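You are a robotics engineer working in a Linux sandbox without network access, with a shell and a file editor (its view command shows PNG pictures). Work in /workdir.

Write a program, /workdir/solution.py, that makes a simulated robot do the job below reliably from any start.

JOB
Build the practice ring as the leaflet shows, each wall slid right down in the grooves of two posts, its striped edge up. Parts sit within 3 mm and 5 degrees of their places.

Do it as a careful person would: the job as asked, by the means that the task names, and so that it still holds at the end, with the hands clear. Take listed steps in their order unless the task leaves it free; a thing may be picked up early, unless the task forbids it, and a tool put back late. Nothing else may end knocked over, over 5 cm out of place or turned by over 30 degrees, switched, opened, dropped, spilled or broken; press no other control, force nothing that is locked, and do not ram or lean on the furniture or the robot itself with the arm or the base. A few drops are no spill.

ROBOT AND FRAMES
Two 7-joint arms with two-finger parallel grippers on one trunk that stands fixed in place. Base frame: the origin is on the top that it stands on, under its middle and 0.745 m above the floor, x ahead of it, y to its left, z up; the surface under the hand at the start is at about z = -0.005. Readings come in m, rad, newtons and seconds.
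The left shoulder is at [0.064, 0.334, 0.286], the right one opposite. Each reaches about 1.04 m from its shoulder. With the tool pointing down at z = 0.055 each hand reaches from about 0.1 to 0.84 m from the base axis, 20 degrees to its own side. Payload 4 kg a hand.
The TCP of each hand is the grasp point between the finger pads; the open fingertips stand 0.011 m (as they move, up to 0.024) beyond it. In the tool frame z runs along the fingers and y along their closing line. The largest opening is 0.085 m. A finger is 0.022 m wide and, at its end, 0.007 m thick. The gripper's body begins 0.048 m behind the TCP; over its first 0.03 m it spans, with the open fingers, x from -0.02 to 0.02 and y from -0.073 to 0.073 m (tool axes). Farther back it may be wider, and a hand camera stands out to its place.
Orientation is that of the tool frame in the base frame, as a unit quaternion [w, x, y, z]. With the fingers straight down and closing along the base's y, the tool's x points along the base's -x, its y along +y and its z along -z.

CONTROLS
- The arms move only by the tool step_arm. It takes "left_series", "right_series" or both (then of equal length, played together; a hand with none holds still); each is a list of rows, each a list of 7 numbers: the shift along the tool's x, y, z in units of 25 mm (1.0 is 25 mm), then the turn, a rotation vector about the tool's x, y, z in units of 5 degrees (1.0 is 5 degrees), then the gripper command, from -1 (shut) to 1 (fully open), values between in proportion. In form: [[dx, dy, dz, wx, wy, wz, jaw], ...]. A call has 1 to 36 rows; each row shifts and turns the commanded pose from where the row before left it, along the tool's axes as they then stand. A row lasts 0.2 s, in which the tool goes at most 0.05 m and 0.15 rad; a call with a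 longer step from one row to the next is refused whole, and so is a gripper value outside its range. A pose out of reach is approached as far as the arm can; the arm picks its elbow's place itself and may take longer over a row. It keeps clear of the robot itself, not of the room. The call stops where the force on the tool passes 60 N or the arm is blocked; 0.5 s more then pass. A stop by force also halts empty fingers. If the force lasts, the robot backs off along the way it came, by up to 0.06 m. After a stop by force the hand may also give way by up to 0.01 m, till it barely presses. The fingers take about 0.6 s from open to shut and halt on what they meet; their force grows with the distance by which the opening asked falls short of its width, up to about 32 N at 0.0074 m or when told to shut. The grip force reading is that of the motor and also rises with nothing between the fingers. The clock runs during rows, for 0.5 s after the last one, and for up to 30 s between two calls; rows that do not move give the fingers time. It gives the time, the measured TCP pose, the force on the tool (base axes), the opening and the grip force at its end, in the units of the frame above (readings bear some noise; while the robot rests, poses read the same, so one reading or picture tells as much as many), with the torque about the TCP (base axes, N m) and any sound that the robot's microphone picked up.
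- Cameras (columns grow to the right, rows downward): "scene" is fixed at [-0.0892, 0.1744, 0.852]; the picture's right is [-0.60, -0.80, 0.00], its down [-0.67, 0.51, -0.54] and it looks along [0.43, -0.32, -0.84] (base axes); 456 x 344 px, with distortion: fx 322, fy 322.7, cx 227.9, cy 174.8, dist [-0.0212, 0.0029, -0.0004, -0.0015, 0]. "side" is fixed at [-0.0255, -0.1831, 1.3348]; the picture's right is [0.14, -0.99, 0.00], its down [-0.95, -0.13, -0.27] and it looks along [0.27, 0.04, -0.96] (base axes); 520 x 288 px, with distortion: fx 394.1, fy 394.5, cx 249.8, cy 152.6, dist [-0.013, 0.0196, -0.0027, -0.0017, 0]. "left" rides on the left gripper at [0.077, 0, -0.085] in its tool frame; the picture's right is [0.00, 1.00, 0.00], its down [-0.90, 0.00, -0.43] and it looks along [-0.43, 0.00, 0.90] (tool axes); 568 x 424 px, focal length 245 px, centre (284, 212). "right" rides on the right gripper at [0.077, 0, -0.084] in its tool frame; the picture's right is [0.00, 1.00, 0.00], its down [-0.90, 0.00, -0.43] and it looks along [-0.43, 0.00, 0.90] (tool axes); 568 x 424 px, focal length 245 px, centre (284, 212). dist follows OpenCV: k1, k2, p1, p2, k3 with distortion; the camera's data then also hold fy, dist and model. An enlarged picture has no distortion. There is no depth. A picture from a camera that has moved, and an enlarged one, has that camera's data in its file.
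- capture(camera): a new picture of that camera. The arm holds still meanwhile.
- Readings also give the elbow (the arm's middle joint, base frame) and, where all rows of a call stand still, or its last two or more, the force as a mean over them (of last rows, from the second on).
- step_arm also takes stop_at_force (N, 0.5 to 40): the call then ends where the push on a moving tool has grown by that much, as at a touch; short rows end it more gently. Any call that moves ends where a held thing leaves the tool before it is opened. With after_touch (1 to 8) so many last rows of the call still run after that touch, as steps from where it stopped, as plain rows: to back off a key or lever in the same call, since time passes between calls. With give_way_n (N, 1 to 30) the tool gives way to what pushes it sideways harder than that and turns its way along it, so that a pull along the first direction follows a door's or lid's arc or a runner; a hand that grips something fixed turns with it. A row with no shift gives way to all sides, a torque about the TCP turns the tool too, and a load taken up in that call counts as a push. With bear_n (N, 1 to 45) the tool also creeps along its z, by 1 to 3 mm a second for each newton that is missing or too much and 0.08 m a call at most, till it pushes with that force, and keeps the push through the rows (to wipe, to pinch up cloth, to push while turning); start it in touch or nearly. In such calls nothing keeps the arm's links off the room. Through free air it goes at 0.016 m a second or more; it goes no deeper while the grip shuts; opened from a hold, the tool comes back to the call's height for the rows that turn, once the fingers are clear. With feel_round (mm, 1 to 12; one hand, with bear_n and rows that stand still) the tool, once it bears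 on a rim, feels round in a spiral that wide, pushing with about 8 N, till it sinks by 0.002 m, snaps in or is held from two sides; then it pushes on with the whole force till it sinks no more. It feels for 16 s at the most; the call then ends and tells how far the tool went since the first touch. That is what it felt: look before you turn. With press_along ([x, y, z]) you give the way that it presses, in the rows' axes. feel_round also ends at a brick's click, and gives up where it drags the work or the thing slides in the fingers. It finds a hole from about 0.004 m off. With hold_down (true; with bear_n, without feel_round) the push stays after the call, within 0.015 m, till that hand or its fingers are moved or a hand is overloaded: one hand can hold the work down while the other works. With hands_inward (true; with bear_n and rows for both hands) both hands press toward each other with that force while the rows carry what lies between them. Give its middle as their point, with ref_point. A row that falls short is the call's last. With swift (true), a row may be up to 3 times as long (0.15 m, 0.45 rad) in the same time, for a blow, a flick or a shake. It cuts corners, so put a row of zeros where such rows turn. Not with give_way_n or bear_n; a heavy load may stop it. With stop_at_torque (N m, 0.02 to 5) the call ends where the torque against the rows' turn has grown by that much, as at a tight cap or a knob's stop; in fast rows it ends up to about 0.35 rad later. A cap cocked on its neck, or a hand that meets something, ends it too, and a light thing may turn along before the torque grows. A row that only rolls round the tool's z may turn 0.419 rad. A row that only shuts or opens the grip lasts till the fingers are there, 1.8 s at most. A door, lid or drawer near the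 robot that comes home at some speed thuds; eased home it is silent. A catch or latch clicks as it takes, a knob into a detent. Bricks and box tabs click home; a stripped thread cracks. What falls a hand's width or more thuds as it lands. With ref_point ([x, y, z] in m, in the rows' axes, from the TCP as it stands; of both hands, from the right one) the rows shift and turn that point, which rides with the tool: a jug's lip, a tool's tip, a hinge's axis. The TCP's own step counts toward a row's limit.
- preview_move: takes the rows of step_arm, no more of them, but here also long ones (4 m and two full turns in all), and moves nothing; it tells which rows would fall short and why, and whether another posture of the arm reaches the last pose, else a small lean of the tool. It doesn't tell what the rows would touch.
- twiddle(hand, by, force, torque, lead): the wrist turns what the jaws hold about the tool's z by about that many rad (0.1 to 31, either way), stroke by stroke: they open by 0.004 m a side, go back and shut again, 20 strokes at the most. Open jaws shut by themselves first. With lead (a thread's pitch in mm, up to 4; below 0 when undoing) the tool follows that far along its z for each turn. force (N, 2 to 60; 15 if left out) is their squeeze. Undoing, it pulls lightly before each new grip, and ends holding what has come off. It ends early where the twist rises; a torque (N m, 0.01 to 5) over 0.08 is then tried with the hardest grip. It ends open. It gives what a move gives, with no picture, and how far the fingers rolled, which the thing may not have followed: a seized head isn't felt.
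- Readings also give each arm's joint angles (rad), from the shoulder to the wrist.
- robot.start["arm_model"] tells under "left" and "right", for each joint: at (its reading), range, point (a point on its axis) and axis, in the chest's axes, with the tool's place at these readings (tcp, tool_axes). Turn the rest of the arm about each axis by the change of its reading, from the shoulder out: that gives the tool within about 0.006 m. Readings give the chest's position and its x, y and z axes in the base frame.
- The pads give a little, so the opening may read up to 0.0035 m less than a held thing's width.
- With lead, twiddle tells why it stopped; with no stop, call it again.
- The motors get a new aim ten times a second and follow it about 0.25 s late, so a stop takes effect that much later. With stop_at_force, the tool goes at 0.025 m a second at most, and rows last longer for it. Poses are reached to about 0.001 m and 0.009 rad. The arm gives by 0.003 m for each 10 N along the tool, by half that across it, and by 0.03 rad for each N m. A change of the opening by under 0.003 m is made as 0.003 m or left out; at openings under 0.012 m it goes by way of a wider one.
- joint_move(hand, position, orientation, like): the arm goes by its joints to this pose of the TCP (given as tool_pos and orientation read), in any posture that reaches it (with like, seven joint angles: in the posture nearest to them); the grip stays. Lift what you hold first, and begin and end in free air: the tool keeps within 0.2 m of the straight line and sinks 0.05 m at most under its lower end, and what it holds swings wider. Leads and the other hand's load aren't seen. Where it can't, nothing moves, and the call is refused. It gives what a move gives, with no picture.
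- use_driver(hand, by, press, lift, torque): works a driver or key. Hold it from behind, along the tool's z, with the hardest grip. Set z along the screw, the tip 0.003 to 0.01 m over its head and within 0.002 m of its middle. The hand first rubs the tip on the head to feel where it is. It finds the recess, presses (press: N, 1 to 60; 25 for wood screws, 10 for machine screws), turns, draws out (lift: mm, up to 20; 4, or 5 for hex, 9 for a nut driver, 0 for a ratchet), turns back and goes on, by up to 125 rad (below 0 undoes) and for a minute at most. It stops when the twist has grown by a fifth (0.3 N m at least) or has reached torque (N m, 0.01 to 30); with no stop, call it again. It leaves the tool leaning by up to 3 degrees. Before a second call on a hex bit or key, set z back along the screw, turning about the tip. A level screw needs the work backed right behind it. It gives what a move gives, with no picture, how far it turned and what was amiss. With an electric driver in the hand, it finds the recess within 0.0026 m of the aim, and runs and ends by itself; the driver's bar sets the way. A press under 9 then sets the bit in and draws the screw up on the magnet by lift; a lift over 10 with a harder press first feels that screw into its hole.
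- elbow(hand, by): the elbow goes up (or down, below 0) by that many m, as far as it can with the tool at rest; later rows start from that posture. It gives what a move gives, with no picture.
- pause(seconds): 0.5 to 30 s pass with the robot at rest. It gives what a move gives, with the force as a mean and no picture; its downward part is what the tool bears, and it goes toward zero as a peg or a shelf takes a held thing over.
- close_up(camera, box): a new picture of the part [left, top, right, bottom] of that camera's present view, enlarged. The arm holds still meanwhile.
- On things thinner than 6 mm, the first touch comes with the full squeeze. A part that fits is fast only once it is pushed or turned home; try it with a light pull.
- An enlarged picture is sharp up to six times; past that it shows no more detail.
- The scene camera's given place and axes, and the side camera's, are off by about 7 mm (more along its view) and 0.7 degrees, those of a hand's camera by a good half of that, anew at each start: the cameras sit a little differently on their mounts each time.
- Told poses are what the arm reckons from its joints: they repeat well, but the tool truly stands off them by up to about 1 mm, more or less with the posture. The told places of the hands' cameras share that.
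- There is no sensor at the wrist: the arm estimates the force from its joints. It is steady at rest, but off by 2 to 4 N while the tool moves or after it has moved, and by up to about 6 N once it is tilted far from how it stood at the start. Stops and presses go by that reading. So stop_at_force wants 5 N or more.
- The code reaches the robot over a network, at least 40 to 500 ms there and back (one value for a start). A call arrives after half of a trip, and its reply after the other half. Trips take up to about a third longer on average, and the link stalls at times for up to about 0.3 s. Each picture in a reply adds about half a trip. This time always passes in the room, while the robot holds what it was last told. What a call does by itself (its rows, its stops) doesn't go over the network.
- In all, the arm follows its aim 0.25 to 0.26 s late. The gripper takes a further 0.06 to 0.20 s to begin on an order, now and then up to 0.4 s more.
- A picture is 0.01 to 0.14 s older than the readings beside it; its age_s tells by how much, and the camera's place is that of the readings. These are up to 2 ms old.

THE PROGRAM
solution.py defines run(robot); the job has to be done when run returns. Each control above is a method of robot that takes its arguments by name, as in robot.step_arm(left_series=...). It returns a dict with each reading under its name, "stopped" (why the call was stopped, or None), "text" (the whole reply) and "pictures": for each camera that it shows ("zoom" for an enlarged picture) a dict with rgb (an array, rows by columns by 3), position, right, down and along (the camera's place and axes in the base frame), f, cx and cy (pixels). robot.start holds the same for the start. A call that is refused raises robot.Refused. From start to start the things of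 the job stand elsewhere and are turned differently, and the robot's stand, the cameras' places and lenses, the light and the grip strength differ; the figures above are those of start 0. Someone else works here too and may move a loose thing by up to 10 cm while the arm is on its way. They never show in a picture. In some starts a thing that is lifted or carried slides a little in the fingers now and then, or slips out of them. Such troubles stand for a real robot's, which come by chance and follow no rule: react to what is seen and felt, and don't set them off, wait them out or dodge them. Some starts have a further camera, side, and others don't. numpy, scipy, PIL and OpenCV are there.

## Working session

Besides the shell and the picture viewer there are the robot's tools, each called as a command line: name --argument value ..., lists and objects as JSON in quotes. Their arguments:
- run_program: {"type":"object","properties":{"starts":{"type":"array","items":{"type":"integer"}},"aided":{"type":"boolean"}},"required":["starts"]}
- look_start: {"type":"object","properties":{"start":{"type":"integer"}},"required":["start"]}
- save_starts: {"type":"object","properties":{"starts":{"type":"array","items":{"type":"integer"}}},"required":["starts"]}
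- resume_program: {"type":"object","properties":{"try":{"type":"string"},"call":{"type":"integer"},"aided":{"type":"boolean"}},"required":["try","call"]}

Start 0 reads:
time: 0.0
left_tool_pos: [0.3765, -0.0123, 0.2494]
left_orientation: [0.001, 0.0, 1.0, 0.0]
left_wrist_force: [0.0, 0.0, 0.0]
left_moment: [0.0, 0.0, 0.0]
left_grip_width: 0.0852
left_gripper_force: 0.0
left_joint angles: [0.763, 0.424, -0.087, 1.51, 0.038, 1.208, 2.285]
left_elbow: [0.189, 0.2141, 0.67]
right_tool_pos: [0.4102, -0.4823, 0.2953]
right_orientation: [0.0, 0.0, 1.0, -0.001]
right_wrist_force: [0.0, 0.0, 0.0]
right_moment: [0.0, 0.0, 0.0]
right_grip_width: 0.0852
right_gripper_force: 0.1
right_joint angles: [0.25, 0.234, 0.833, 1.7, -0.18, 1.286, -2.52]
right_elbow: [0.1609, -0.3121, 0.6942]
chest position: [0.0, -0.0, 0.2858]
chest axes: [[1.0, -0.0002, 0.0], [0.0002, 1.0, 0.0], [0.0, 0.0, 1.0]]
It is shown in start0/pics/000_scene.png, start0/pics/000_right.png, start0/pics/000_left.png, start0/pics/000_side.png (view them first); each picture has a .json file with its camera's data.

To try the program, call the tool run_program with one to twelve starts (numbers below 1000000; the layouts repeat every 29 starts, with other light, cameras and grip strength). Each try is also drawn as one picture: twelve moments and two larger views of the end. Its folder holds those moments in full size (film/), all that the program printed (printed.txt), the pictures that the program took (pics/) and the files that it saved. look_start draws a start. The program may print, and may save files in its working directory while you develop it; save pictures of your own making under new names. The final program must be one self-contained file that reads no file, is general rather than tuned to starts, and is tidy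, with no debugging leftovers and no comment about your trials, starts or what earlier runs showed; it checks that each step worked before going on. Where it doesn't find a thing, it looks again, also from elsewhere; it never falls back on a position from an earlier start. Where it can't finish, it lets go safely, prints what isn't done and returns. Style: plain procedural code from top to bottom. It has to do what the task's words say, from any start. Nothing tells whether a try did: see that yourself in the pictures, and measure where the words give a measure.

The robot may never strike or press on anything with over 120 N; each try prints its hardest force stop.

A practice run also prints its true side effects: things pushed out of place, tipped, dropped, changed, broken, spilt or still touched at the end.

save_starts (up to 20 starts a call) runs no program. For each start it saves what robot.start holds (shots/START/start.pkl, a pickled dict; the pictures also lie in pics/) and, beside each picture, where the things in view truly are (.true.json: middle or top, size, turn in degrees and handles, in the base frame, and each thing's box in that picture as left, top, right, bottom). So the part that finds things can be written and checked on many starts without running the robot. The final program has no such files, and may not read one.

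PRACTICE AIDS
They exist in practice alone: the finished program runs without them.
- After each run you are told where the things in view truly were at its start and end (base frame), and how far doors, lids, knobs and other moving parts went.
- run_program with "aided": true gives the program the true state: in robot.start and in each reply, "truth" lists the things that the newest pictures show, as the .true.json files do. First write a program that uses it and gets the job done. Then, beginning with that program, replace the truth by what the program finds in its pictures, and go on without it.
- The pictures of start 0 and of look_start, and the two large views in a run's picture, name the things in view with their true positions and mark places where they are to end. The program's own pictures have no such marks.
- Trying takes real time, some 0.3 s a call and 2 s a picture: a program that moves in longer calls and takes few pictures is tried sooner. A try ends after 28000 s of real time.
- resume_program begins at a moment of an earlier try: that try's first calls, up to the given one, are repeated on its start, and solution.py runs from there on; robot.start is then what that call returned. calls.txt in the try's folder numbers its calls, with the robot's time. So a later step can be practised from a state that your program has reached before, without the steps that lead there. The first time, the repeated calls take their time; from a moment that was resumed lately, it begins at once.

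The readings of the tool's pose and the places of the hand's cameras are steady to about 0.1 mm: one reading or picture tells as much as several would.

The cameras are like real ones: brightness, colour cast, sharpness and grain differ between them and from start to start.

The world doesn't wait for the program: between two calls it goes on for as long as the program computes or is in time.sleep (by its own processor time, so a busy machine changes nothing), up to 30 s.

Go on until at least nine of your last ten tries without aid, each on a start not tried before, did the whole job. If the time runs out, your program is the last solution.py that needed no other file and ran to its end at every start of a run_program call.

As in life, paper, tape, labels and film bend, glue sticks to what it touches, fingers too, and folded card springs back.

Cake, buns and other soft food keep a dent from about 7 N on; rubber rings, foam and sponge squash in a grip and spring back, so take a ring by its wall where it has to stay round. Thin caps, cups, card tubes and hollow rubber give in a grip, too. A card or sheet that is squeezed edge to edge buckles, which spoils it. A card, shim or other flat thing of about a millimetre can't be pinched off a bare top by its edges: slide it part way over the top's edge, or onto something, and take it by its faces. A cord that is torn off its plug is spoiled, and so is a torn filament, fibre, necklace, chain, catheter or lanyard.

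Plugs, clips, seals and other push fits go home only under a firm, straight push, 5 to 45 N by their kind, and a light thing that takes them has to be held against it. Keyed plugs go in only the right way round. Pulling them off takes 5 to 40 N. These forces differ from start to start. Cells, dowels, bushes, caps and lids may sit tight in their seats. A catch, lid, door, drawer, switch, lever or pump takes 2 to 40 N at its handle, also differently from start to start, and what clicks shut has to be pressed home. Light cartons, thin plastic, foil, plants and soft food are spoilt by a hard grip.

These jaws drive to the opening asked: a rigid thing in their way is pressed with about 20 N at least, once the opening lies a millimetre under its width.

```bash
cd /workdir; ls -laR . | head -50; cat start0/pics/*.json; nproc; free -g; python3 -c "import cv2, scipy, numpy; print(cv2.__version__, scipy.__version__, numpy.__version__)"
```

```text
.:
total 16
drwxr-xr-x  4 agent agent 4096 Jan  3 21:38 .
drwxr-xr-x 22 root  root  4096 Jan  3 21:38 ..
drwxr-xr-x  2 agent agent 4096 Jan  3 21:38 pics
drwxr-xr-x  3 agent agent 4096 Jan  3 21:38 start0

./pics:
total 8
drwxr-xr-x 2 agent agent 4096 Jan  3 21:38 .
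drwxr-xr-x 4 agent agent 4096 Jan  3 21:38 ..

./start0:
total 12
drwxr-xr-x 3 agent agent 4096 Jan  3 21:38 .
drwxr-xr-x 4 agent agent 4096 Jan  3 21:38 ..
drwxr-xr-x 2 agent agent 4096 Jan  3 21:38 pics

./start0/pics:
total 1256
drwxr-xr-x 2 agent agent   4096 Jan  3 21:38 .
drwxr-xr-x 3 agent agent   4096 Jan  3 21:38 ..
-rw-r--r-- 1 agent agent    196 Jan  1  1970 000_left.json
-rw-r--r-- 1 agent agent 383886 Jan  1  1970 000_left.png
-rw-r--r-- 1 agent agent    196 Jan  1  1970 000_right.json
-rw-r--r-- 1 agent agent 348973 Jan  1  1970 000_right.png
-rw-r--r-- 1 agent agent    278 Jan  1  1970 000_scene.json
-rw-r--r-- 1 agent agent 270440 Jan  1  1970 000_scene.png
-rw-r--r-- 1 agent agent    279 Jan  1  1970 000_side.json
-rw-r--r-- 1 agent agent 248669 Jan  1  1970 000_side.png
{"position": [0.2989, -0.0123, 0.3353], "right": [0.0013, 1.0, -0.0007], "down": [0.903, -0.0009, 0.4297], "along": [0.4297, -0.0012, -0.903], "f": 245.3, "cx": 284.0, "cy": 212.0, "age_s": 0.048}{"position": [0.333, -0.4821, 0.3809], "right": [0.0003, 1.0, -0.0012], "down": [0.9031, 0.0004, 0.4294], "along": [0.4294, -0.0012, -0.9031], "f": 245.3, "cx": 284.0, "cy": 212.0, "age_s": 0.047}{"position": [-0.0892, 0.1744, 0.852], "right": [-0.6039, -0.7971, 0.0], "down": [-0.6726, 0.5096, -0.5366], "along": [0.4277, -0.324, -0.8438], "f": 322.0, "cx": 227.9, "cy": 174.8, "fy": 322.7, "dist": [-0.0212, 0.0029, -0.0004, -0.0015, 0], "model": "radial", "age_s": 0.115}{"position": [-0.0255, -0.1831, 1.3348], "right": [0.1379, -0.9905, 0.0], "down": [-0.9543, -0.1328, -0.2676], "along": [0.2651, 0.0369, -0.9635], "f": 394.1, "cx": 249.8, "cy": 152.6, "fy": 394.5, "dist": [-0.013, 0.0196, -0.0027, -0.0017, 0], "model": "radial", "age_s": 0.079}2
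               total        used        free      shared  buff/cache   available
Mem:               3           0           3           0           0           3
Swap:              0           0           0
4.12.0 1.16.1 2.3.5
```

View /workdir/start0/pics/000_scene.png

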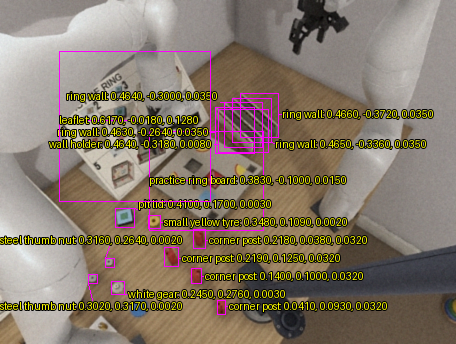

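View /workdir/start0/pics/000_right.png

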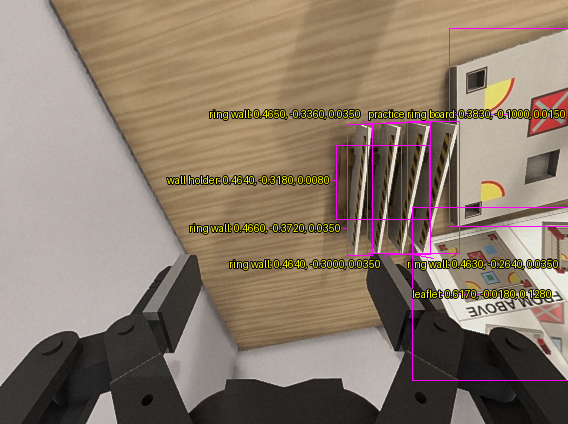

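View /workdir/start0/pics/000_left.png

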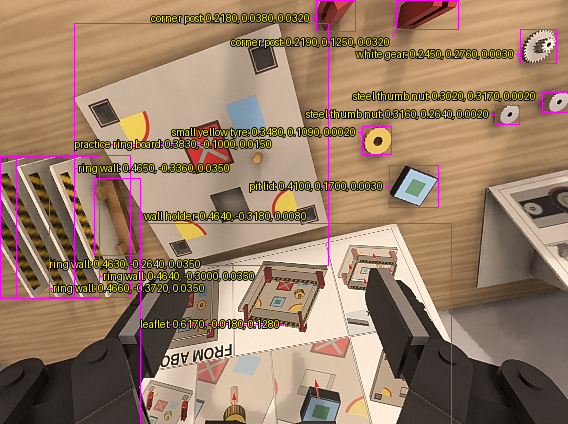

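View /workdir/start0/pics/000_side.png

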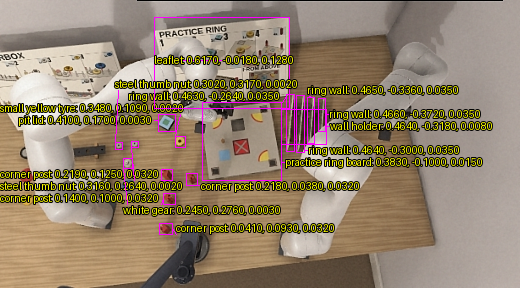

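save_starts --starts '[0,1,2,3,4,5,6,7,8,9,10,11,12,13,14,15,16,17,18,19]'

```text
shots/0: start.pkl, pics/000_scene.true.json, pics/000_right.true.json, pics/000_left.true.json, pics/000_side.true.json
shots/1: start.pkl, pics/000_scene.true.json, pics/000_right.true.json, pics/000_left.true.json, pics/000_side.true.json
shots/2: start.pkl, pics/000_scene.true.json, pics/000_right.true.json, pics/000_left.true.json, pics/000_side.true.json
shots/3: start.pkl, pics/000_scene.true.json, pics/000_right.true.json, pics/000_left.true.json, pics/000_side.true.json
shots/4: start.pkl, pics/000_scene.true.json, pics/000_right.true.json, pics/000_left.true.json, pics/000_side.true.json
shots/5: start.pkl, pics/000_scene.true.json, pics/000_right.true.json, pics/000_left.true.json, pics/000_side.true.json
shots/6: start.pkl, pics/000_scene.true.json, pics/000_right.true.json, pics/000_left.true.json, pics/000_side.true.json
shots/7: start.pkl, pics/000_scene.true.json, pics/000_right.true.json, pics/000_left.true.json, pics/000_side.true.json
shots/8: start.pkl, pics/000_scene.true.json, pics/000_right.true.json, pics/000_left.true.json, pics/000_side.true.json
shots/9: start.pkl, pics/000_scene.true.json, pics/000_right.true.json, pics/000_left.true.json, pics/000_side.true.json
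shots/10: start.pkl, pics/000_scene.true.json, pics/000_right.true.json, pics/000_left.true.json, pics/000_side.true.json
shots/11: start.pkl, pics/000_scene.true.json, pics/000_right.true.json, pics/000_left.true.json, pics/000_side.true.json
shots/12: start.pkl, pics/000_scene.true.json, pics/000_right.true.json, pics/000_left.true.json, pics/000_side.true.json
shots/13: start.pkl, pics/000_scene.true.json, pics/000_right.true.json, pics/000_left.true.json, pics/000_side.true.json
shots/14: start.pkl, pics/000_scene.true.json, pics/000_right.true.json, pics/000_left.true.json, pics/000_side.true.json
shots/15: start.pkl, pics/000_scene.true.json, pics/000_right.true.json, pics/000_left.true.json, pics/000_side.true.json
shots/16: start.pkl, pics/000_scene.true.json, pics/000_right.true.json, pics/000_left.true.json, pics/000_side.true.json
shots/17: start.pkl, pics/000_scene.true.json, pics/000_right.true.json, pics/000_left.true.json, pics/000_side.true.json
shots/18: start.pkl, pics/000_scene.true.json, pics/000_right.true.json, pics/000_left.true.json, pics/000_side.true.json
shots/19: start.pkl, pics/000_scene.true.json, pics/000_right.true.json, pics/000_left.true.json, pics/000_side.true.json
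```

save_starts --starts '[20,21,22,23,24,25,26,27,28]'

```text
shots/20: start.pkl, pics/000_scene.true.json, pics/000_right.true.json, pics/000_left.true.json, pics/000_side.true.json
shots/21: start.pkl, pics/000_scene.true.json, pics/000_right.true.json, pics/000_left.true.json, pics/000_side.true.json
shots/22: start.pkl, pics/000_scene.true.json, pics/000_right.true.json, pics/000_left.true.json, pics/000_side.true.json
shots/23: start.pkl, pics/000_scene.true.json, pics/000_right.true.json, pics/000_left.true.json, pics/000_side.true.json
shots/24: start.pkl, pics/000_scene.true.json, pics/000_right.true.json, pics/000_left.true.json, pics/000_side.true.json
shots/25: start.pkl, pics/000_scene.true.json, pics/000_right.true.json, pics/000_left.true.json, pics/000_side.true.json
shots/26: start.pkl, pics/000_scene.true.json, pics/000_right.true.json, pics/000_left.true.json, pics/000_side.true.json
shots/27: start.pkl, pics/000_scene.true.json, pics/000_right.true.json, pics/000_left.true.json, pics/000_side.true.json
shots/28: start.pkl, pics/000_scene.true.json, pics/000_right.true.json, pics/000_left.true.json, pics/000_side.true.json
```

```bash
cd /workdir; ls shots/0/pics; cat shots/0/pics/000_side.true.json; echo; cat shots/0/pics/000_left.true.json; python3 -c "
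import pickle
d=pickle.load(open('shots/0/start.pkl','rb'))
for k,v in d.items():
    if k=='pictures':
        for c,p in v.items(): print(c,{a:(b if a!='rgb' else b.shape) for a,b in p.items()})
    else: print(k,v)
"
```

```text
000_left.json
000_left.png
000_left.true.json
000_right.json
000_right.png
000_right.true.json
000_scene.json
000_scene.png
000_scene.true.json
000_side.json
000_side.png
000_side.true.json
{"time_s": 0.0, "things": [{"name": "practice ring board", "centre": [0.383, -0.1, 0.015], "size": [0.25, 0.25, 0.04], "yaw": -73.0, "tilt": 0, "foot_top_z": [-0.005, 0.035], "box": [202, 102, 281, 180]}, {"name": "corner post", "centre": [0.14, 0.1, 0.032], "size": [0.02, 0.02, 0.074], "yaw": -128.0, "tilt": 0, "foot_top_z": [-0.005, 0.069], "box": [163, 193, 175, 204]}, {"name": "ring wall", "centre": [0.463, -0.264, 0.035], "size": [0.191, 0.004, 0.056], "yaw": 1.0, "tilt": 0, "foot_top_z": [0.007, 0.063], "box": [286, 94, 294, 151]}, {"name": "corner post", "centre": [0.041, 0.093, 0.032], "size": [0.02, 0.02, 0.074], "yaw": 53.0, "tilt": 0, "foot_top_z": [-0.005, 0.069], "box": [159, 223, 172, 234]}, {"name": "ring wall", "centre": [0.464, -0.3, 0.035], "size": [0.191, 0.004, 0.056], "yaw": 1.0, "tilt": 0, "foot_top_z": [0.007, 0.063], "box": [296, 95, 304, 152]}, {"name": "corner post", "centre": [0.218, 0.038, 0.032], "size": [0.02, 0.02, 0.074], "yaw": -148.0, "tilt": 0, "foot_top_z": [-0.005, 0.069], "box": [186, 173, 197, 185]}, {"name": "ring wall", "centre": [0.465, -0.336, 0.035], "size": [0.191, 0.004, 0.056], "yaw": 1.0, "tilt": 0, "foot_top_z": [0.007, 0.063], "box": [307, 97, 314, 143]}, {"name": "corner post", "centre": [0.219, 0.125, 0.032], "size": [0.02, 0.02, 0.074], "yaw": -2.0, "tilt": 0, "foot_top_z": [-0.005, 0.069], "box": [161,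 169, 172, 180]}, {"name": "ring wall", "centre": [0.466, -0.372, 0.035], "size": [0.191, 0.004, 0.056], "yaw": 1.0, "tilt": 0, "foot_top_z": [0.007, 0.063], "box": [318, 98, 325, 131]}, {"name": "pit lid", "centre": [0.41, 0.17, 0.003], "size": [0.044, 0.044, 0.016], "yaw": -20.0, "tilt": 0, "foot_top_z": [-0.005, 0.011], "box": [158, 114, 175, 131]}, {"name": "small yellow tyre", "centre": [0.348, 0.109, 0.002], "size": [0.032, 0.032, 0.014], "yaw": 100.0, "tilt": 0, "foot_top_z": [-0.005, 0.009], "box": [175, 136, 185, 147]}, {"name": "leaflet", "centre": [0.617, -0.018, 0.128], "size": [0.42, 0.193, 0.265], "yaw": -75.0, "tilt": 0, "foot_top_z": [-0.005, 0.261], "box": [154, 17, 289, 108]}, {"name": "wall holder", "centre": [0.464, -0.318, 0.008], "size": [0.15, 0.12, 0.026], "yaw": -89.0, "tilt": 0, "foot_top_z": [-0.005, 0.021], "box": [281, 109, 326, 144]}, {"name": "steel thumb nut", "centre": [0.316, 0.264, 0.002], "size": [0.022, 0.022, 0.014], "yaw": 105.0, "tilt": 0, "foot_top_z": [-0.005, 0.009], "box": [131, 141, 138, 147]}, {"name": "white gear", "centre": [0.245, 0.276, 0.003], "size": [0.029, 0.029, 0.016], "yaw": -75.0, "tilt": 0, "foot_top_z": [-0.005, 0.011], "box": [123, 158, 132, 168]}, {"name": "steel thumb nut", "centre": [0.302, 0.317, 0.002], "size": [0.022, 0.022, 0.014], "yaw": 105.0, "tilt": 0, "foot_top_z": [-0.005, 0.009], "box": [115, 142, 122, 149]}]}
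{"time_s": 0.0, "things": [{"name": "practice ring board", "centre": [0.383, -0.1, 0.015], "size": [0.25, 0.25, 0.04], "yaw": -73.0, "tilt": 0, "foot_top_z": [-0.005, 0.035], "box": [74, 23, 328, 265]}, {"name": "corner post", "centre": [0.14, 0.1, 0.032], "size": [0.02, 0.02, 0.074], "yaw": -128.0, "tilt": 0, "foot_top_z": [-0.005, 0.069]}, {"name": "ring wall", "centre": [0.463, -0.264, 0.035], "size": [0.191, 0.004, 0.056], "yaw": 1.0, "tilt": 0, "foot_top_z": [0.007, 0.063], "box": [49, 155, 130, 297]}, {"name": "corner post", "centre": [0.041, 0.093, 0.032], "size": [0.02, 0.02, 0.074], "yaw": 53.0, "tilt": 0, "foot_top_z": [-0.005, 0.069]}, {"name": "ring wall", "centre": [0.464, -0.3, 0.035], "size": [0.191, 0.004, 0.056], "yaw": 1.0, "tilt": 0, "foot_top_z": [0.007, 0.063], "box": [16, 156, 99, 298]}, {"name": "corner post", "centre": [0.218, 0.038, 0.032], "size": [0.02, 0.02, 0.074], "yaw": -148.0, "tilt": 0, "foot_top_z": [-0.005, 0.069], "box": [316, 0, 355, 31]}, {"name": "ring wall", "centre": [0.465, -0.336, 0.035], "size": [0.191, 0.004, 0.056], "yaw": 1.0, "tilt": 0, "foot_top_z": [0.007, 0.063], "box": [0, 156, 74, 298]}, {"name": "corner post", "centre": [0.219, 0.125, 0.032], "size": [0.02, 0.02, 0.074], "yaw": -2.0, "tilt": 0, "foot_top_z": [-0.005, 0.069], "box": [396, 0, 458, 29]}, {"name": "ring wall", "centre": [0.466, -0.372, 0.035], "size": [0.191, 0.004, 0.056], "yaw": 1.0, "tilt": 0, "foot_top_z": [0.007, 0.063], "box": [0, 157, 49, 298]}, {"name": "pit lid", "centre": [0.41, 0.17, 0.003], "size": [0.044, 0.044, 0.016], "yaw": -20.0, "tilt": 0, "foot_top_z": [-0.005, 0.011], "box": [389, 165, 438, 207]}, {"name": "small yellow tyre", "centre": [0.348, 0.109, 0.002], "size": [0.032, 0.032, 0.014], "yaw": 100.0, "tilt": 0, "foot_top_z": [-0.005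, 0.009], "box": [362, 126, 391, 154]}, {"name": "leaflet", "centre": [0.617, -0.018, 0.128], "size": [0.42, 0.193, 0.265], "yaw": -75.0, "tilt": 0, "foot_top_z": [-0.005, 0.261], "box": [140, 223, 451, 424]}, {"name": "wall holder", "centre": [0.464, -0.318, 0.008], "size": [0.15, 0.12, 0.026], "yaw": -89.0, "tilt": 0, "foot_top_z": [-0.005, 0.021], "box": [94, 178, 140, 255]}, {"name": "steel thumb nut", "centre": [0.316, 0.264, 0.002], "size": [0.022, 0.022, 0.014], "yaw": 105.0, "tilt": 0, "foot_top_z": [-0.005, 0.009], "box": [495, 105, 519, 124]}, {"name": "white gear", "centre": [0.245, 0.276, 0.003], "size": [0.029, 0.029, 0.016], "yaw": -75.0, "tilt": 0, "foot_top_z": [-0.005, 0.011], "box": [520, 29, 556, 63]}, {"name": "steel thumb nut", "centre": [0.302, 0.317, 0.002], "size": [0.022, 0.022, 0.014], "yaw": 105.0, "tilt": 0, "foot_top_z": [-0.005, 0.009], "box": [542, 92, 568, 112]}]}stopped None
text time: 0.0
left_tool_pos: [0.3765, -0.0123, 0.2494]
left_orientation: [0.001, 0.0, 1.0, 0.0]
left_wrist_force: [0.0, 0.0, 0.0]
left_moment: [0.0, 0.0, 0.0]
left_grip_width: 0.0852
left_gripper_force: 0.0
left_joint angles: [0.763, 0.424, -0.087, 1.51, 0.038, 1.208, 2.285]
left_elbow: [0.189, 0.2141, 0.67]
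right_tool_pos: [0.4102, -0.4823, 0.2953]
right_orientation: [0.0, 0.0, 1.0, -0.001]
right_wrist_force: [0.0, 0.0, 0.0]
right_moment: [0.0, 0.0, 0.0]
right_grip_width: 0.0852
right_gripper_force: 0.1
right_joint angles: [0.25, 0.234, 0.833, 1.7, -0.18, 1.286, -2.52]
right_elbow: [0.1609, -0.3121, 0.6942]
chest position: [0.0, -0.0, 0.2858]
chest axes: [[1.0, -0.0002, 0.0], [0.0002, 1.0, 0.0], [0.0, 0.0, 1.0]]
time 0.0
left_tool_pos [0.3765, -0.0123, 0.2494]
left_orientation [0.001, 0.0, 1.0, 0.0]
left_wrist_force [0.0, 0.0, 0.0]
left_moment [0.0, 0.0, 0.0]
left_grip_width 0.0852
left_gripper_force 0.0
left_joint angles [0.763, 0.424, -0.087, 1.51, 0.038, 1.208, 2.285]
left_elbow [0.189, 0.2141, 0.67]
right_tool_pos [0.4102, -0.4823, 0.2953]
right_orientation [0.0, 0.0, 1.0, -0.001]
right_wrist_force [0.0, 0.0, 0.0]
right_moment [0.0, 0.0, 0.0]
right_grip_width 0.0852
right_gripper_force 0.1
right_joint angles [0.25, 0.234, 0.833, 1.7, -0.18, 1.286, -2.52]
right_elbow [0.1609, -0.3121, 0.6942]
chest position [0.0, -0.0, 0.2858]
chest axes [[1.0, -0.0002, 0.0], [0.0002, 1.0, 0.0], [0.0, 0.0, 1.0]]
scene {'position': array([-0.0892,  0.1744,  0.852 ]), 'right': array([-0.6039, -0.7971,  0.    ]), 'down': array([-0.6726,  0.5096, -0.5366]), 'along': array([ 0.4277, -0.324 , -0.8438]), 'f': 322.0, 'cx': 227.9, 'cy': 174.8, 'fy': 322.7, 'dist': array([-0.0212,  0.0029, -0.0004, -0.0015,  0.    ]), 'model': 'radial', 'age_s': 0.115, 'rgb': (344, 456, 3)}
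right {'position': array([ 0.333 , -0.4821,  0.3809]), 'right': array([ 3.0e-04,  1.0e+00, -1.2e-03]), 'down': array([9.031e-01, 4.000e-04, 4.294e-01]), 'along': array([ 0.4294, -0.0012, -0.9031]), 'f': 245.3, 'cx': 284.0, 'cy': 212.0, 'age_s': 0.047, 'rgb': (424, 568, 3)}
left {'position': array([ 0.2989, -0.0123,  0.3353]), 'right': array([ 1.3e-03,  1.0e+00, -7.0e-04]), 'down': array([ 9.030e-01, -9.000e-04,  4.297e-01]), 'along': array([ 0.4297, -0.0012, -0.903 ]), 'f': 245.3, 'cx': 284.0, 'cy': 212.0, 'age_s': 0.048, 'rgb': (424, 568, 3)}
side {'position': array([-0.0255, -0.1831,  1.3348]), 'right': array([ 0.1379, -0.9905,  0.    ]), 'down': array([-0.9543, -0.1328, -0.2676]), 'along': array([ 0.2651,  0.0369, -0.9635]), 'f': 394.1, 'cx': 249.8, 'cy': 152.6, 'fy': 394.5, 'dist': array([-0.013 ,  0.0196, -0.0027, -0.0017,  0.    ]), 'model': 'radial', 'age_s': 0.079, 'rgb': (288, 520, 3)}
arm_model {'left': {'at': [0.76323, 0.42429, -0.08744, 1.50954, 0.0391, 1.20829, 2.28516], 'range': [[-3.05433, 3.05433], [-2.19911, 2.19911], [-3.05433, 3.05433], [0.03491, 2.53073], [-3.05433, 3.05433], [-2.04204, 2.04204], [-3.05433, 3.05433]], 'point': [[0.06, 0.33, -0.1283], [0.0637, 0.3339, 0.0], [0.1307, 0.2786, 0.1918], [0.1885, 0.2145, 0.3837], [0.3115, 0.063, 0.3103], [0.3763, -0.012, 0.2728], [0.3763, -0.0122, 0.1054]], 'axis': [[0.0, 0.0, -1.0], [0.6912, 0.7226, 0.0], [0.2975, -0.2845, 0.9113], [0.7462, 0.6648, -0.036], [0.6127, -0.7068, -0.3535], [0.7558, 0.6548, 0.0007], [0.0013, -0.0004, -1.0]], 'slides': [False, False, False, False, False, False, False], 'tcp': [0.3765, -0.0123, -0.0367], 'tool_axes': [[-1.0, 0.0003, -0.0013], [0.0003, 1.0, -0.0004], [0.0013, -0.0004, -1.0]]}, 'right': {'at': [0.24888, 0.23387, 0.83217, 1.70013, -0.1789, 1.28561, -2.52078], 'range':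 [[-3.05433, 3.05433], [-2.19911, 2.19911], [-3.05433, 3.05433], [0.03491, 2.53073], [-3.05433, 3.05433], [-2.04204, 2.04204], [-3.05433, 3.05433]], 'point': [[0.06, -0.33, -0.1283], [0.0613, -0.3352, 0.0], [0.1101, -0.3294, 0.2047], [0.1608, -0.3121, 0.4082], [0.327, -0.4231, 0.3488], [0.4098, -0.4821, 0.3191], [0.41, -0.4821, 0.1516]], 'axis': [[0.0, 0.0, 1.0], [-0.2463, 0.9692, 0.0], [-0.2246, -0.0571, -0.9728], [0.5313, 0.8297, -0.1714], [-0.7811, 0.5581, 0.2801], [0.5812, 0.8138, -0.0005], [-0.0007, 0.0011, 1.0]], 'slides': [False, False, False, False, False, False, False], 'tcp': [0.4101, -0.4823, 0.0096], 'tool_axes': [[-1.0, -0.0006, -0.0007], [-0.0006, 1.0, -0.0011], [0.0007, -0.0011, -1.0]]}}
```

```bash
cd /workdir; cat > summ.py <<'E'
import json,pickle,glob
for s in range(29):
    d=pickle.load(open(f'shots/{s}/start.pkl','rb'))
    T={}
    for f in glob.glob(f'shots/{s}/pics/*.true.json'):
        for t in json.load(open(f))['things']:
            T[(t['name'],tuple(t['centre']))]=t
    print('==',s,d['left_tool_pos'],d['right_tool_pos'],d['chest position'],{c:(p['rgb'].shape[:2],p['f']) for c,p in d['pictures'].items()})
    for k in sorted(T):
        t=T[k]; print('  ',t['name'],t['centre'],t['size'],t['yaw'],t['tilt'],t['foot_top_z'])
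E
python3 summ.py > summ.txt; head -120 summ.txt; grep == summ.txt
```

```text
== 0 [0.3765, -0.0123, 0.2494] [0.4102, -0.4823, 0.2953] [0.0, -0.0, 0.2858] {'scene': ((344, 456), 322.0), 'right': ((424, 568), 245.3), 'left': ((424, 568), 245.3), 'side': ((288, 520), 394.1)}
   corner post [0.041, 0.093, 0.032] [0.02, 0.02, 0.074] 53.0 0 [-0.005, 0.069]
   corner post [0.14, 0.1, 0.032] [0.02, 0.02, 0.074] -128.0 0 [-0.005, 0.069]
   corner post [0.218, 0.038, 0.032] [0.02, 0.02, 0.074] -148.0 0 [-0.005, 0.069]
   corner post [0.219, 0.125, 0.032] [0.02, 0.02, 0.074] -2.0 0 [-0.005, 0.069]
   leaflet [0.617, -0.018, 0.128] [0.42, 0.193, 0.265] -75.0 0 [-0.005, 0.261]
   pit lid [0.41, 0.17, 0.003] [0.044, 0.044, 0.016] -20.0 0 [-0.005, 0.011]
   practice ring board [0.383, -0.1, 0.015] [0.25, 0.25, 0.04] -73.0 0 [-0.005, 0.035]
   ring wall [0.463, -0.264, 0.035] [0.191, 0.004, 0.056] 1.0 0 [0.007, 0.063]
   ring wall [0.464, -0.3, 0.035] [0.191, 0.004, 0.056] 1.0 0 [0.007, 0.063]
   ring wall [0.465, -0.336, 0.035] [0.191, 0.004, 0.056] 1.0 0 [0.007, 0.063]
   ring wall [0.466, -0.372, 0.035] [0.191, 0.004, 0.056] 1.0 0 [0.007, 0.063]
   small yellow tyre [0.348, 0.109, 0.002] [0.032, 0.032, 0.014] 100.0 0 [-0.005, 0.009]
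   steel thumb nut [0.302, 0.317, 0.002] [0.022, 0.022, 0.014] 105.0 0 [-0.005, 0.009]
   steel thumb nut [0.316, 0.264, 0.002] [0.022, 0.022, 0.014] 105.0 0 [-0.005, 0.009]
   wall holder [0.464, -0.318, 0.008] [0.15, 0.12, 0.026] -89.0 0 [-0.005, 0.021]
   white gear [0.245, 0.276, 0.003] [0.029, 0.029, 0.016] -75.0 0 [-0.005, 0.011]
== 1 [0.4445, 0.1174, 0.2627] [0.4565, -0.2946, 0.324] [0.0001, -0.0, 0.2859] {'scene': ((344, 456), 343.5), 'right': ((424, 568), 245.3), 'left': ((424, 568), 245.3), 'side': ((288, 520), 372.1)}
   corner post [-0.028, 0.27, 0.033] [0.02, 0.02, 0.074] 26.0 0 [-0.004, 0.07]
   corner post [0.061, 0.227, 0.033] [0.02, 0.02, 0.074] -116.0 0 [-0.004, 0.07]
   corner post [0.165, 0.243, 0.033] [0.02, 0.02, 0.074] 167.0 0 [-0.004, 0.07]
   corner post [0.192, 0.352, 0.033] [0.02, 0.02, 0.074] -156.0 0 [-0.004, 0.07]
   leaflet [0.474, 0.126, 0.128] [0.42, 0.193, 0.265] -73.0 0 [-0.004, 0.261]
   pit lid [0.254, 0.308, 0.004] [0.044, 0.044, 0.016] -149.0 0 [-0.004, 0.012]
   practice ring board [0.223, 0.075, 0.016] [0.25, 0.25, 0.04] -78.0 0 [-0.004, 0.036]
   ring wall [0.261, -0.229, 0.036] [0.191, 0.004, 0.056] -10.0 0 [0.008, 0.064]
   ring wall [0.267, -0.193, 0.036] [0.191, 0.004, 0.056] -10.0 0 [0.008, 0.064]
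   ring wall [0.273, -0.158, 0.036] [0.191, 0.004, 0.056] -10.0 0 [0.008, 0.064]
   ring wall [0.279, -0.123, 0.036] [0.191, 0.004, 0.056] -10.0 0 [0.008, 0.064]
   small yellow tyre [0.252, 0.403, 0.003] [0.032, 0.032, 0.014] 178.0 0 [-0.004, 0.01]
   wall holder [0.27, -0.176, 0.009] [0.15, 0.12, 0.026] -100.0 0 [-0.004, 0.022]
== 2 [0.4555, 0.0628, 0.2807] [0.4805, -0.3843, 0.3095] [0.0002, -0.0001, 0.2858] {'scene': ((344, 456), 310.1), 'right': ((424, 568), 245.3), 'left': ((424, 568), 245.3), 'side': ((288, 520), 394.1)}
   corner post [0.017, 0.215, 0.032] [0.02, 0.02, 0.074] -177.0 0 [-0.005, 0.069]
   corner post [0.023, 0.123, 0.032] [0.02, 0.02, 0.074] 66.0 0 [-0.005, 0.069]
   corner post [0.072, 0.236, 0.032] [0.02, 0.02, 0.074] -177.0 0 [-0.005, 0.069]
   corner post [0.268, 0.205, 0.032] [0.02, 0.02, 0.074] -49.0 0 [-0.005, 0.069]
   leaflet [0.544, 0.015, 0.128] [0.42, 0.193, 0.265] -89.0 0 [-0.005, 0.261]
   pit lid [0.337, 0.21, 0.003] [0.044, 0.044, 0.016] -98.0 0 [-0.005, 0.011]
   practice ring board [0.285, 0.021, 0.015] [0.25, 0.25, 0.04] -99.0 0 [-0.005, 0.035]
   ring wall [0.309, -0.189, 0.035] [0.191, 0.004, 0.056] 22.0 0 [0.007, 0.063]
   ring wall [0.322, -0.223, 0.035] [0.191, 0.004, 0.056] 22.0 0 [0.007, 0.063]
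   ring wall [0.336, -0.256, 0.035] [0.191, 0.004, 0.056] 22.0 0 [0.007, 0.063]
   ring wall [0.35, -0.289, 0.035] [0.191, 0.004, 0.056] 22.0 0 [0.007, 0.063]
   small yellow tyre [0.143, 0.285, 0.002] [0.032, 0.032, 0.014] -146.0 0 [-0.005, 0.009]
   steel thumb nut [0.32, 0.362, 0.002] [0.022, 0.022, 0.014] 91.0 0 [-0.005, 0.009]
   wall holder [0.329, -0.239, 0.008] [0.15, 0.12, 0.026] -68.0 0 [-0.005, 0.021]
== 3 [0.4525, -0.0814, 0.3118] [0.3633, -0.4907, 0.3419] [-0.0, -0.0, 0.2858] {'scene': ((344, 456), 306.8), 'right': ((424, 568), 245.3), 'left': ((424, 568), 245.3), 'side': ((288, 520), 394.1)}
   corner post [0.059, 0.184, 0.035] [0.02, 0.02, 0.074] 44.0 0 [-0.002, 0.072]
   corner post [0.135, 0.094, 0.035] [0.02, 0.02, 0.074] -99.0 0 [-0.002, 0.072]
   corner post [0.164, 0.043, 0.035] [0.02, 0.02, 0.074] 173.0 0 [-0.002, 0.072]
   corner post [0.247, 0.078, 0.035] [0.02, 0.02, 0.074] 103.0 0 [-0.002, 0.072]
   leaflet [0.565, 0.022, 0.131] [0.42, 0.193, 0.265] -77.0 0 [-0.002, 0.263]
   pit lid [0.307, 0.108, 0.006] [0.044, 0.044, 0.016] -71.0 0 [-0.002, 0.014]
   practice ring board [0.288, -0.098, 0.018] [0.25, 0.25, 0.04] -74.0 0 [-0.002, 0.038]
   ring wall [0.354, -0.291, 0.038] [0.191, 0.004, 0.056] 24.0 0 [0.01, 0.066]
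   ring wall [0.369, -0.323, 0.038] [0.191, 0.004, 0.056] 24.0 0 [0.01, 0.066]
   ring wall [0.384, -0.356, 0.038] [0.191, 0.004, 0.056] 24.0 0 [0.01, 0.066]
   ring wall [0.399, -0.389, 0.038] [0.191, 0.004, 0.056] 24.0 0 [0.01, 0.066]
   small yellow tyre [0.235, 0.197, 0.005] [0.032, 0.032, 0.014] 4.0 0 [-0.002, 0.012]
   wall holder [0.377, -0.34, 0.011] [0.15, 0.12, 0.026] -66.0 0 [-0.002, 0.024]
== 4 [0.5442, -0.0049, 0.326] [0.4712, -0.5472, 0.2893] [-0.0, 0.0001, 0.2858] {'scene': ((344, 456), 193.1), 'right': ((424, 568), 245.3), 'left': ((424, 568), 245.3), 'side': ((288, 520), 361.1)}
   corner post [0.245, 0.171, 0.028] [0.02, 0.02, 0.074] -47.0 0 [-0.009, 0.065]
   corner post [0.316, 0.166, 0.028] [0.02, 0.02, 0.074] 55.0 0 [-0.009, 0.065]
   corner post [0.329, 0.3, 0.028] [0.02, 0.02, 0.074] -6.0 0 [-0.009, 0.065]
   corner post [0.423, 0.156, 0.028] [0.02, 0.02, 0.074] 2.0 0 [-0.009, 0.065]
   leaflet [0.584, -0.018, 0.123] [0.42, 0.193, 0.265] -97.0 0 [-0.009, 0.256]
   pit lid [0.37, 0.223, -0.001] [0.044, 0.044, 0.016] 32.0 0 [-0.009, 0.007]
   practice ring board [0.289, -0.019, 0.011] [0.25, 0.25, 0.04] -102.0 0 [-0.009, 0.031]
   ring wall [0.277, -0.334, 0.031] [0.191, 0.004, 0.056] -3.0 0 [0.003, 0.059]
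   ring wall [0.279, -0.298, 0.031] [0.191, 0.004, 0.056] -3.0 0 [0.003, 0.059]
   ring wall [0.28, -0.262, 0.031] [0.191, 0.004, 0.056] -3.0 0 [0.003, 0.059]
   ring wall [0.282, -0.226, 0.031] [0.191, 0.004, 0.056] -3.0 0 [0.003, 0.059]
   small yellow tyre [0.17, 0.247, -0.002] [0.032, 0.032, 0.014] -104.0 0 [-0.009, 0.005]
   wall holder [0.279, -0.28, 0.004] [0.15, 0.12, 0.026] -93.0 0 [-0.009, 0.017]
== 5 [0.5434, -0.0125, 0.2891] [0.4423, -0.578, 0.2627] [0.0001, 0.0002, 0.2858] {'scene': ((344, 456), 454.9), 'right': ((424, 568), 245.3), 'left': ((424, 568), 245.3), 'side': ((288, 520), 394.1)}
   corner post [0.223, -0.332, 0.036] [0.02, 0.02, 0.074] 130.0 0 [-0.001, 0.073]
   corner post [0.233, -0.395, 0.036] [0.02, 0.02, 0.074] -31.0 0 [-0.001, 0.073]
   corner post [0.282, -0.256, 0.036] [0.02, 0.02, 0.074] -31.0 0 [-0.001, 0.073]
   corner post [0.338, -0.27, 0.036] [0.02, 0.02, 0.074] -27.0 0 [-0.001, 0.073]
   leaflet [0.381, 0.206, 0.132] [0.42, 0.193, 0.265] -52.0 0 [-0.001, 0.264]
   pit lid [0.439, -0.19, 0.007] [0.044, 0.044, 0.016] -50.0 0 [-0.001, 0.015]
   practice ring board [0.44, -0.444, 0.019] [0.25, 0.25, 0.04] -135.0 0 [-0.001, 0.039]
   ring wall [0.566, -0.613, 0.039] [0.191, 0.004, 0.056] 19.0 0 [0.011, 0.067]
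   ring wall [0.578, -0.647, 0.039] [0.191, 0.004, 0.056] 19.0 0 [0.011, 0.067]
   ring wall [0.589, -0.681, 0.039] [0.191, 0.004, 0.056] 19.0 0 [0.011, 0.067]
   ring wall [0.601, -0.715, 0.039] [0.191, 0.004, 0.056] 19.0 0 [0.011, 0.067]
   small yellow tyre [0.458, -0.075, 0.006] [0.032, 0.032, 0.014] 15.0 0 [-0.001, 0.013]
   steel thumb nut [0.318, -0.027, 0.006] [0.022, 0.022, 0.014] 128.0 0 [-0.001, 0.013]
   steel thumb nut [0.352, -0.07, 0.006] [0.022, 0.022, 0.014] 128.0 0 [-0.001, 0.013]
   wall holder [0.584, -0.664, 0.012] [0.15, 0.12, 0.026] -71.0 0 [-0.001, 0.025]
   white gear [0.283, -0.087, 0.007] [0.029, 0.029, 0.016] -52.0 0 [-0.001, 0.015]
== 6 [0.3756, -0.0204, 0.3344] [0.4388, -0.4573, 0.2704] [0.0001, -0.0001, 0.2859] {'scene': ((344, 456), 454.9), 'right': ((424, 568), 245.3), 'left': ((424, 568), 245.3), 'side': ((288, 520), 378.7)}
   corner post [0.268, -0.153, 0.036] [0.02, 0.02, 0.074] -107.0 0 [-0.001, 0.073]
   corner post [0.277, -0.345, 0.036] [0.02, 0.02, 0.074] -54.0 0 [-0.001, 0.073]
   corner post [0.349, -0.231, 0.036] [0.02, 0.02, 0.074] -150.0 0 [-0.001, 0.073]
   corner post [0.449, -0.24, 0.036] [0.02, 0.02, 0.074] 62.0 0 [-0.001, 0.073]
   leaflet [0.414, 0.214, 0.132] [0.42, 0.193, 0.265] -60.0 0 [-0.001, 0.265]
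   pit lid [0.404, -0.194, 0.007] [0.044, 0.044, 0.016] -107.0 0 [-0.001, 0.015]
   practice ring board [0.406, -0.451, 0.019] [0.25, 0.25, 0.04] 123.0 0 [-0.001, 0.039]
   ring wall [0.552, -0.705, 0.039] [0.191, 0.004, 0.056] 0.0 0 [0.011, 0.067]
   ring wall [0.552, -0.669, 0.039] [0.191, 0.004, 0.056] 0.0 0 [0.011, 0.067]
   ring wall [0.552, -0.633, 0.039] [0.191, 0.004, 0.056] 0.0 0 [0.011, 0.067]
   ring wall [0.552, -0.597, 0.039] [0.191, 0.004, 0.056] 0.0 0 [0.011, 0.067]
   small yellow tyre [0.334, -0.297, 0.006] [0.032, 0.032, 0.014] -96.0 0 [-0.001, 0.013]
   steel thumb nut [0.319, -0.009, 0.006] [0.022, 0.022, 0.014] 120.0 0 [-0.001, 0.013]
   steel thumb nut [0.347, -0.057, 0.006] [0.022, 0.022, 0.014] 120.0 0 [-0.001, 0.013]
   wall holder [0.552, -0.651, 0.012] [0.15, 0.12, 0.026] -90.0 0 [-0.001, 0.025]
   white gear [0.276, -0.063, 0.007] [0.029, 0.029, 0.016] -60.0 0 [-0.001, 0.015]
== 7 [0.375, -0.036, 0.2474] [0.4315, -0.4225, 0.2816] [-0.0, -0.0001, 0.2858] {'scene': ((344, 456), 183.7), 'right': ((424, 568), 245.3), 'left': ((424, 568), 245.3), 'side': ((288, 520), 367.1)}
   corner post [0.086, 0.135, 0.035] [0.02, 0.02, 0.074] 29.0 0 [-0.002, 0.072]
   corner post [0.17, 0.208, 0.035] [0.02, 0.02, 0.074] 130.0 0 [-0.002, 0.072]
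   corner post [0.229, 0.186, 0.035] [0.02, 0.02, 0.074] -106.0 0 [-0.002, 0.072]
   corner post [0.306, 0.225, 0.035] [0.02, 0.02, 0.074] 74.0 0 [-0.002, 0.072]
   leaflet [0.572, 0.031, 0.131] [0.42, 0.193, 0.265] -83.0 0 [-0.002, 0.264]
   pit lid [0.388, 0.174, 0.006] [0.044, 0.044, 0.016] -55.0 0 [-0.002, 0.014]
   practice ring board [0.298, -0.032, 0.018] [0.25, 0.25, 0.04] -93.0 0 [-0.002, 0.038]
   ring wall [0.305, -0.355, 0.038] [0.191, 0.004, 0.056] -13.0 0 [0.01, 0.066]
   ring wall [0.313, -0.319, 0.038] [0.191, 0.004, 0.056] -13.0 0 [0.01, 0.066]
   ring wall [0.32, -0.284, 0.038] [0.191, 0.004, 0.056] -13.0 0 [0.01, 0.066]
   ring wall [0.328, -0.249, 0.038] [0.191, 0.004, 0.056] -13.0 0 [0.01, 0.066]
== 0 [0.3765, -0.0123, 0.2494] [0.4102, -0.4823, 0.2953] [0.0, -0.0, 0.2858] {'scene': ((344, 456), 322.0), 'right': ((424, 568), 245.3), 'left': ((424, 568), 245.3), 'side': ((288, 520), 394.1)}
== 1 [0.4445, 0.1174, 0.2627] [0.4565, -0.2946, 0.324] [0.0001, -0.0, 0.2859] {'scene': ((344, 456), 343.5), 'right': ((424, 568), 245.3), 'left': ((424, 568), 245.3), 'side': ((288, 520), 372.1)}
== 2 [0.4555, 0.0628, 0.2807] [0.4805, -0.3843, 0.3095] [0.0002, -0.0001, 0.2858] {'scene': ((344, 456), 310.1), 'right': ((424, 568), 245.3), 'left': ((424, 568), 245.3), 'side': ((288, 520), 394.1)}
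== 3 [0.4525, -0.0814, 0.3118] [0.3633, -0.4907, 0.3419] [-0.0, -0.0, 0.2858] {'scene': ((344, 456), 306.8), 'right': ((424, 568), 245.3), 'left': ((424, 568), 245.3), 'side': ((288, 520), 394.1)}
== 4 [0.5442, -0.0049, 0.326] [0.4712, -0.5472, 0.2893] [-0.0, 0.0001, 0.2858] {'scene': ((344, 456), 193.1), 'right': ((424, 568), 245.3), 'left': ((424, 568), 245.3), 'side': ((288, 520), 361.1)}
== 5 [0.5434, -0.0125, 0.2891] [0.4423, -0.578, 0.2627] [0.0001, 0.0002, 0.2858] {'scene': ((344, 456), 454.9), 'right': ((424, 568), 245.3), 'left': ((424, 568), 245.3), 'side': ((288, 520), 394.1)}
== 6 [0.3756, -0.0204, 0.3344] [0.4388, -0.4573, 0.2704] [0.0001, -0.0001, 0.2859] {'scene': ((344, 456), 454.9), 'right': ((424, 568), 245.3), 'left': ((424, 568), 245.3), 'side': ((288, 520), 378.7)}
== 7 [0.375, -0.036, 0.2474] [0.4315, -0.4225, 0.2816] [-0.0, -0.0001, 0.2858] {'scene': ((344, 456), 183.7), 'right': ((424, 568), 245.3), 'left': ((424, 568), 245.3), 'side': ((288, 520), 367.1)}
== 8 [0.3743, -0.038, 0.2789] [0.4966, -0.5203, 0.2623] [-0.0002, -0.0002, 0.2858] {'scene': ((344, 456), 454.9), 'right': ((424, 568), 245.3), 'left': ((424, 568), 245.3), 'side': ((288, 520), 394.1)}
== 9 [0.5422, 0.0389, 0.3404] [0.4728, -0.4482, 0.2822] [0.0001, -0.0, 0.2859] {'scene': ((344, 456), 204.2), 'right': ((424, 568), 245.3), 'left': ((424, 568), 245.3), 'side': ((288, 520), 270.6)}
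== 10 [0.4477, 0.1034, 0.3198] [0.365, -0.2791, 0.3293] [-0.0001, -0.0003, 0.2857] {'scene': ((344, 456), 349.1), 'right': ((424, 568), 245.3), 'left': ((424, 568), 245.3), 'side': ((288, 520), 394.1)}
== 11 [0.448, 0.1033, 0.2848] [0.4705, -0.4409, 0.2418] [0.0001, -0.0, 0.2858] {'scene': ((344, 456), 352.9), 'right': ((424, 568), 245.3), 'left': ((424, 568), 245.3), 'side': ((288, 520), 318.5)}
== 12 [0.3762, -0.014, 0.2369] [0.4121, -0.5929, 0.3034] [-0.0002, -0.0, 0.286] {'scene': ((344, 456), 372.0), 'right': ((424, 568), 245.3), 'left': ((424, 568), 245.3), 'side': ((288, 520), 394.1)}
== 13 [0.5366, -0.0814, 0.3111] [0.4431, -0.5464, 0.2994] [-0.0001, -0.0001, 0.2858] {'scene': ((344, 456), 428.6), 'right': ((424, 568), 245.3), 'left': ((424, 568), 245.3), 'side': ((288, 520), 394.1)}
== 14 [0.4585, 0.0336, 0.2416] [0.5043, -0.4509, 0.2551] [0.0, -0.0002, 0.2859] {'scene': ((344, 456), 350.9), 'right': ((424, 568), 245.3), 'left': ((424, 568), 245.3), 'side': ((288, 520), 394.1)}
== 15 [0.3758, 0.0166, 0.2738] [0.4329, -0.3287, 0.2431] [-0.0, -0.0001, 0.2859] {'scene': ((344, 456), 454.9), 'right': ((424, 568), 245.3), 'left': ((424, 568), 245.3), 'side': ((288, 520), 349.5)}
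== 16 [0.5433, -0.0028, 0.3147] [0.5225, -0.4677, 0.2377] [-0.0, 0.0, 0.2858] {'scene': ((344, 456), 356.0), 'right': ((424, 568), 245.3), 'left': ((424, 568), 245.3), 'side': ((288, 520), 394.1)}
== 17 [0.3744, -0.0334, 0.2527] [0.4015, -0.4436, 0.3092] [-0.0, 0.0, 0.2857] {'scene': ((344, 456), 381.7), 'right': ((424, 568), 245.3), 'left': ((424, 568), 245.3), 'side': ((288, 520), 325.9)}
== 18 [0.4394, 0.1381, 0.2742] [0.5108, -0.2759, 0.3104] [0.0, -0.0, 0.2857] {'scene': ((344, 456), 454.9), 'right': ((424, 568), 245.3), 'left': ((424, 568), 245.3), 'side': ((288, 520), 394.1)}
== 19 [0.5782, 0.0809, 0.2507] [0.5355, -0.3737, 0.2472] [0.0001, -0.0, 0.2856] {'scene': ((344, 456), 342.0), 'right': ((424, 568), 245.3), 'left': ((424, 568), 245.3), 'side': ((288, 520), 312.0)}
== 20 [0.5383, -0.0775, 0.2915] [0.4369, -0.5733, 0.2646] [-0.0002, 0.0001, 0.2859] {'scene': ((344, 456), 448.6), 'right': ((424, 568), 245.3), 'left': ((424, 568), 245.3), 'side': ((288, 520), 330.6)}
== 21 [0.5062, 0.1988, 0.2912] [0.4988, -0.2167, 0.3043] [-0.0001, -0.0001, 0.2858] {'scene': ((344, 456), 372.8), 'right': ((424, 568), 245.3), 'left': ((424, 568), 245.3), 'side': ((288, 520), 394.1)}
== 22 [0.4528, -0.0775, 0.3473] [0.3664, -0.5582, 0.333] [0.0001, 0.0001, 0.2859] {'scene': ((344, 456), 362.9), 'right': ((424, 568), 245.3), 'left': ((424, 568), 245.3), 'side': ((288, 520), 347.1)}
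== 23 [0.4543, 0.0714, 0.2714] [0.4996, -0.328, 0.2953] [-0.0, -0.0001, 0.2859] {'scene': ((344, 456), 406.6), 'right': ((424, 568), 245.3), 'left': ((424, 568), 245.3), 'side': ((288, 520), 394.1)}
== 24 [0.4347, 0.1494, 0.2499] [0.4154, -0.1979, 0.2713] [-0.0001, -0.0, 0.2857] {'scene': ((344, 456), 454.9), 'right': ((424, 568), 245.3), 'left': ((424, 568), 245.3), 'side': ((288, 520), 346.1)}
== 25 [0.3718, -0.0583, 0.3269] [0.4986, -0.3355, 0.2449] [-0.0001, -0.0001, 0.2858] {'scene': ((344, 456), 454.9), 'right': ((424, 568), 245.3), 'left': ((424, 568), 245.3), 'side': ((288, 520), 354.4)}
== 26 [0.4983, 0.2168, 0.2493] [0.4456, -0.1133, 0.2587] [0.0002, -0.0, 0.2859] {'scene': ((344, 456), 327.3), 'right': ((424, 568), 245.3), 'left': ((424, 568), 245.3), 'side': ((288, 520), 362.0)}
== 27 [0.4442, 0.1188, 0.2786] [0.4207, -0.3435, 0.2913] [0.0001, -0.0001, 0.2858] {'scene': ((344, 456), 399.4), 'right': ((424, 568), 245.3), 'left': ((424, 568), 245.3), 'side': ((288, 520), 276.7)}
== 28 [0.5423, 0.0205, 0.3188] [0.4325, -0.4549, 0.3384] [-0.0, 0.0001, 0.2857] {'scene': ((344, 456), 323.9), 'right': ((424, 568), 245.3), 'left': ((424, 568), 245.3), 'side': ((288, 520), 394.1)}
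```

```bash
cd /workdir; mkdir -p v; python3 -c "
import cv2,numpy as np
for c in ['scene','side']:
  for k in range(0,29,12):
    ims=[]
    for s in range(k,k+12):
        im=cv2.imread(f'shots/{s}/pics/000_{c}.png') if s<29 else None
        o=np.zeros((360,520,3),np.uint8)
        if im is not None:
            h,w=im.shape[:2]; sc=min(360/h,520/w); im=cv2.resize(im,None,fx=sc,fy=sc); o[:im.shape[0],:im.shape[1]]=im[:360,:520]
        cv2.putText(o,str(s),(5,20),0,0.7,(0,255,0),2)
        ims.append(o)
    cv2.imwrite(f'v/{c}{k}.png',np.vstack([np.hstack(ims[i:i+3]) for i in range(0,12,3)]))
"
```

```text
(no output)
```

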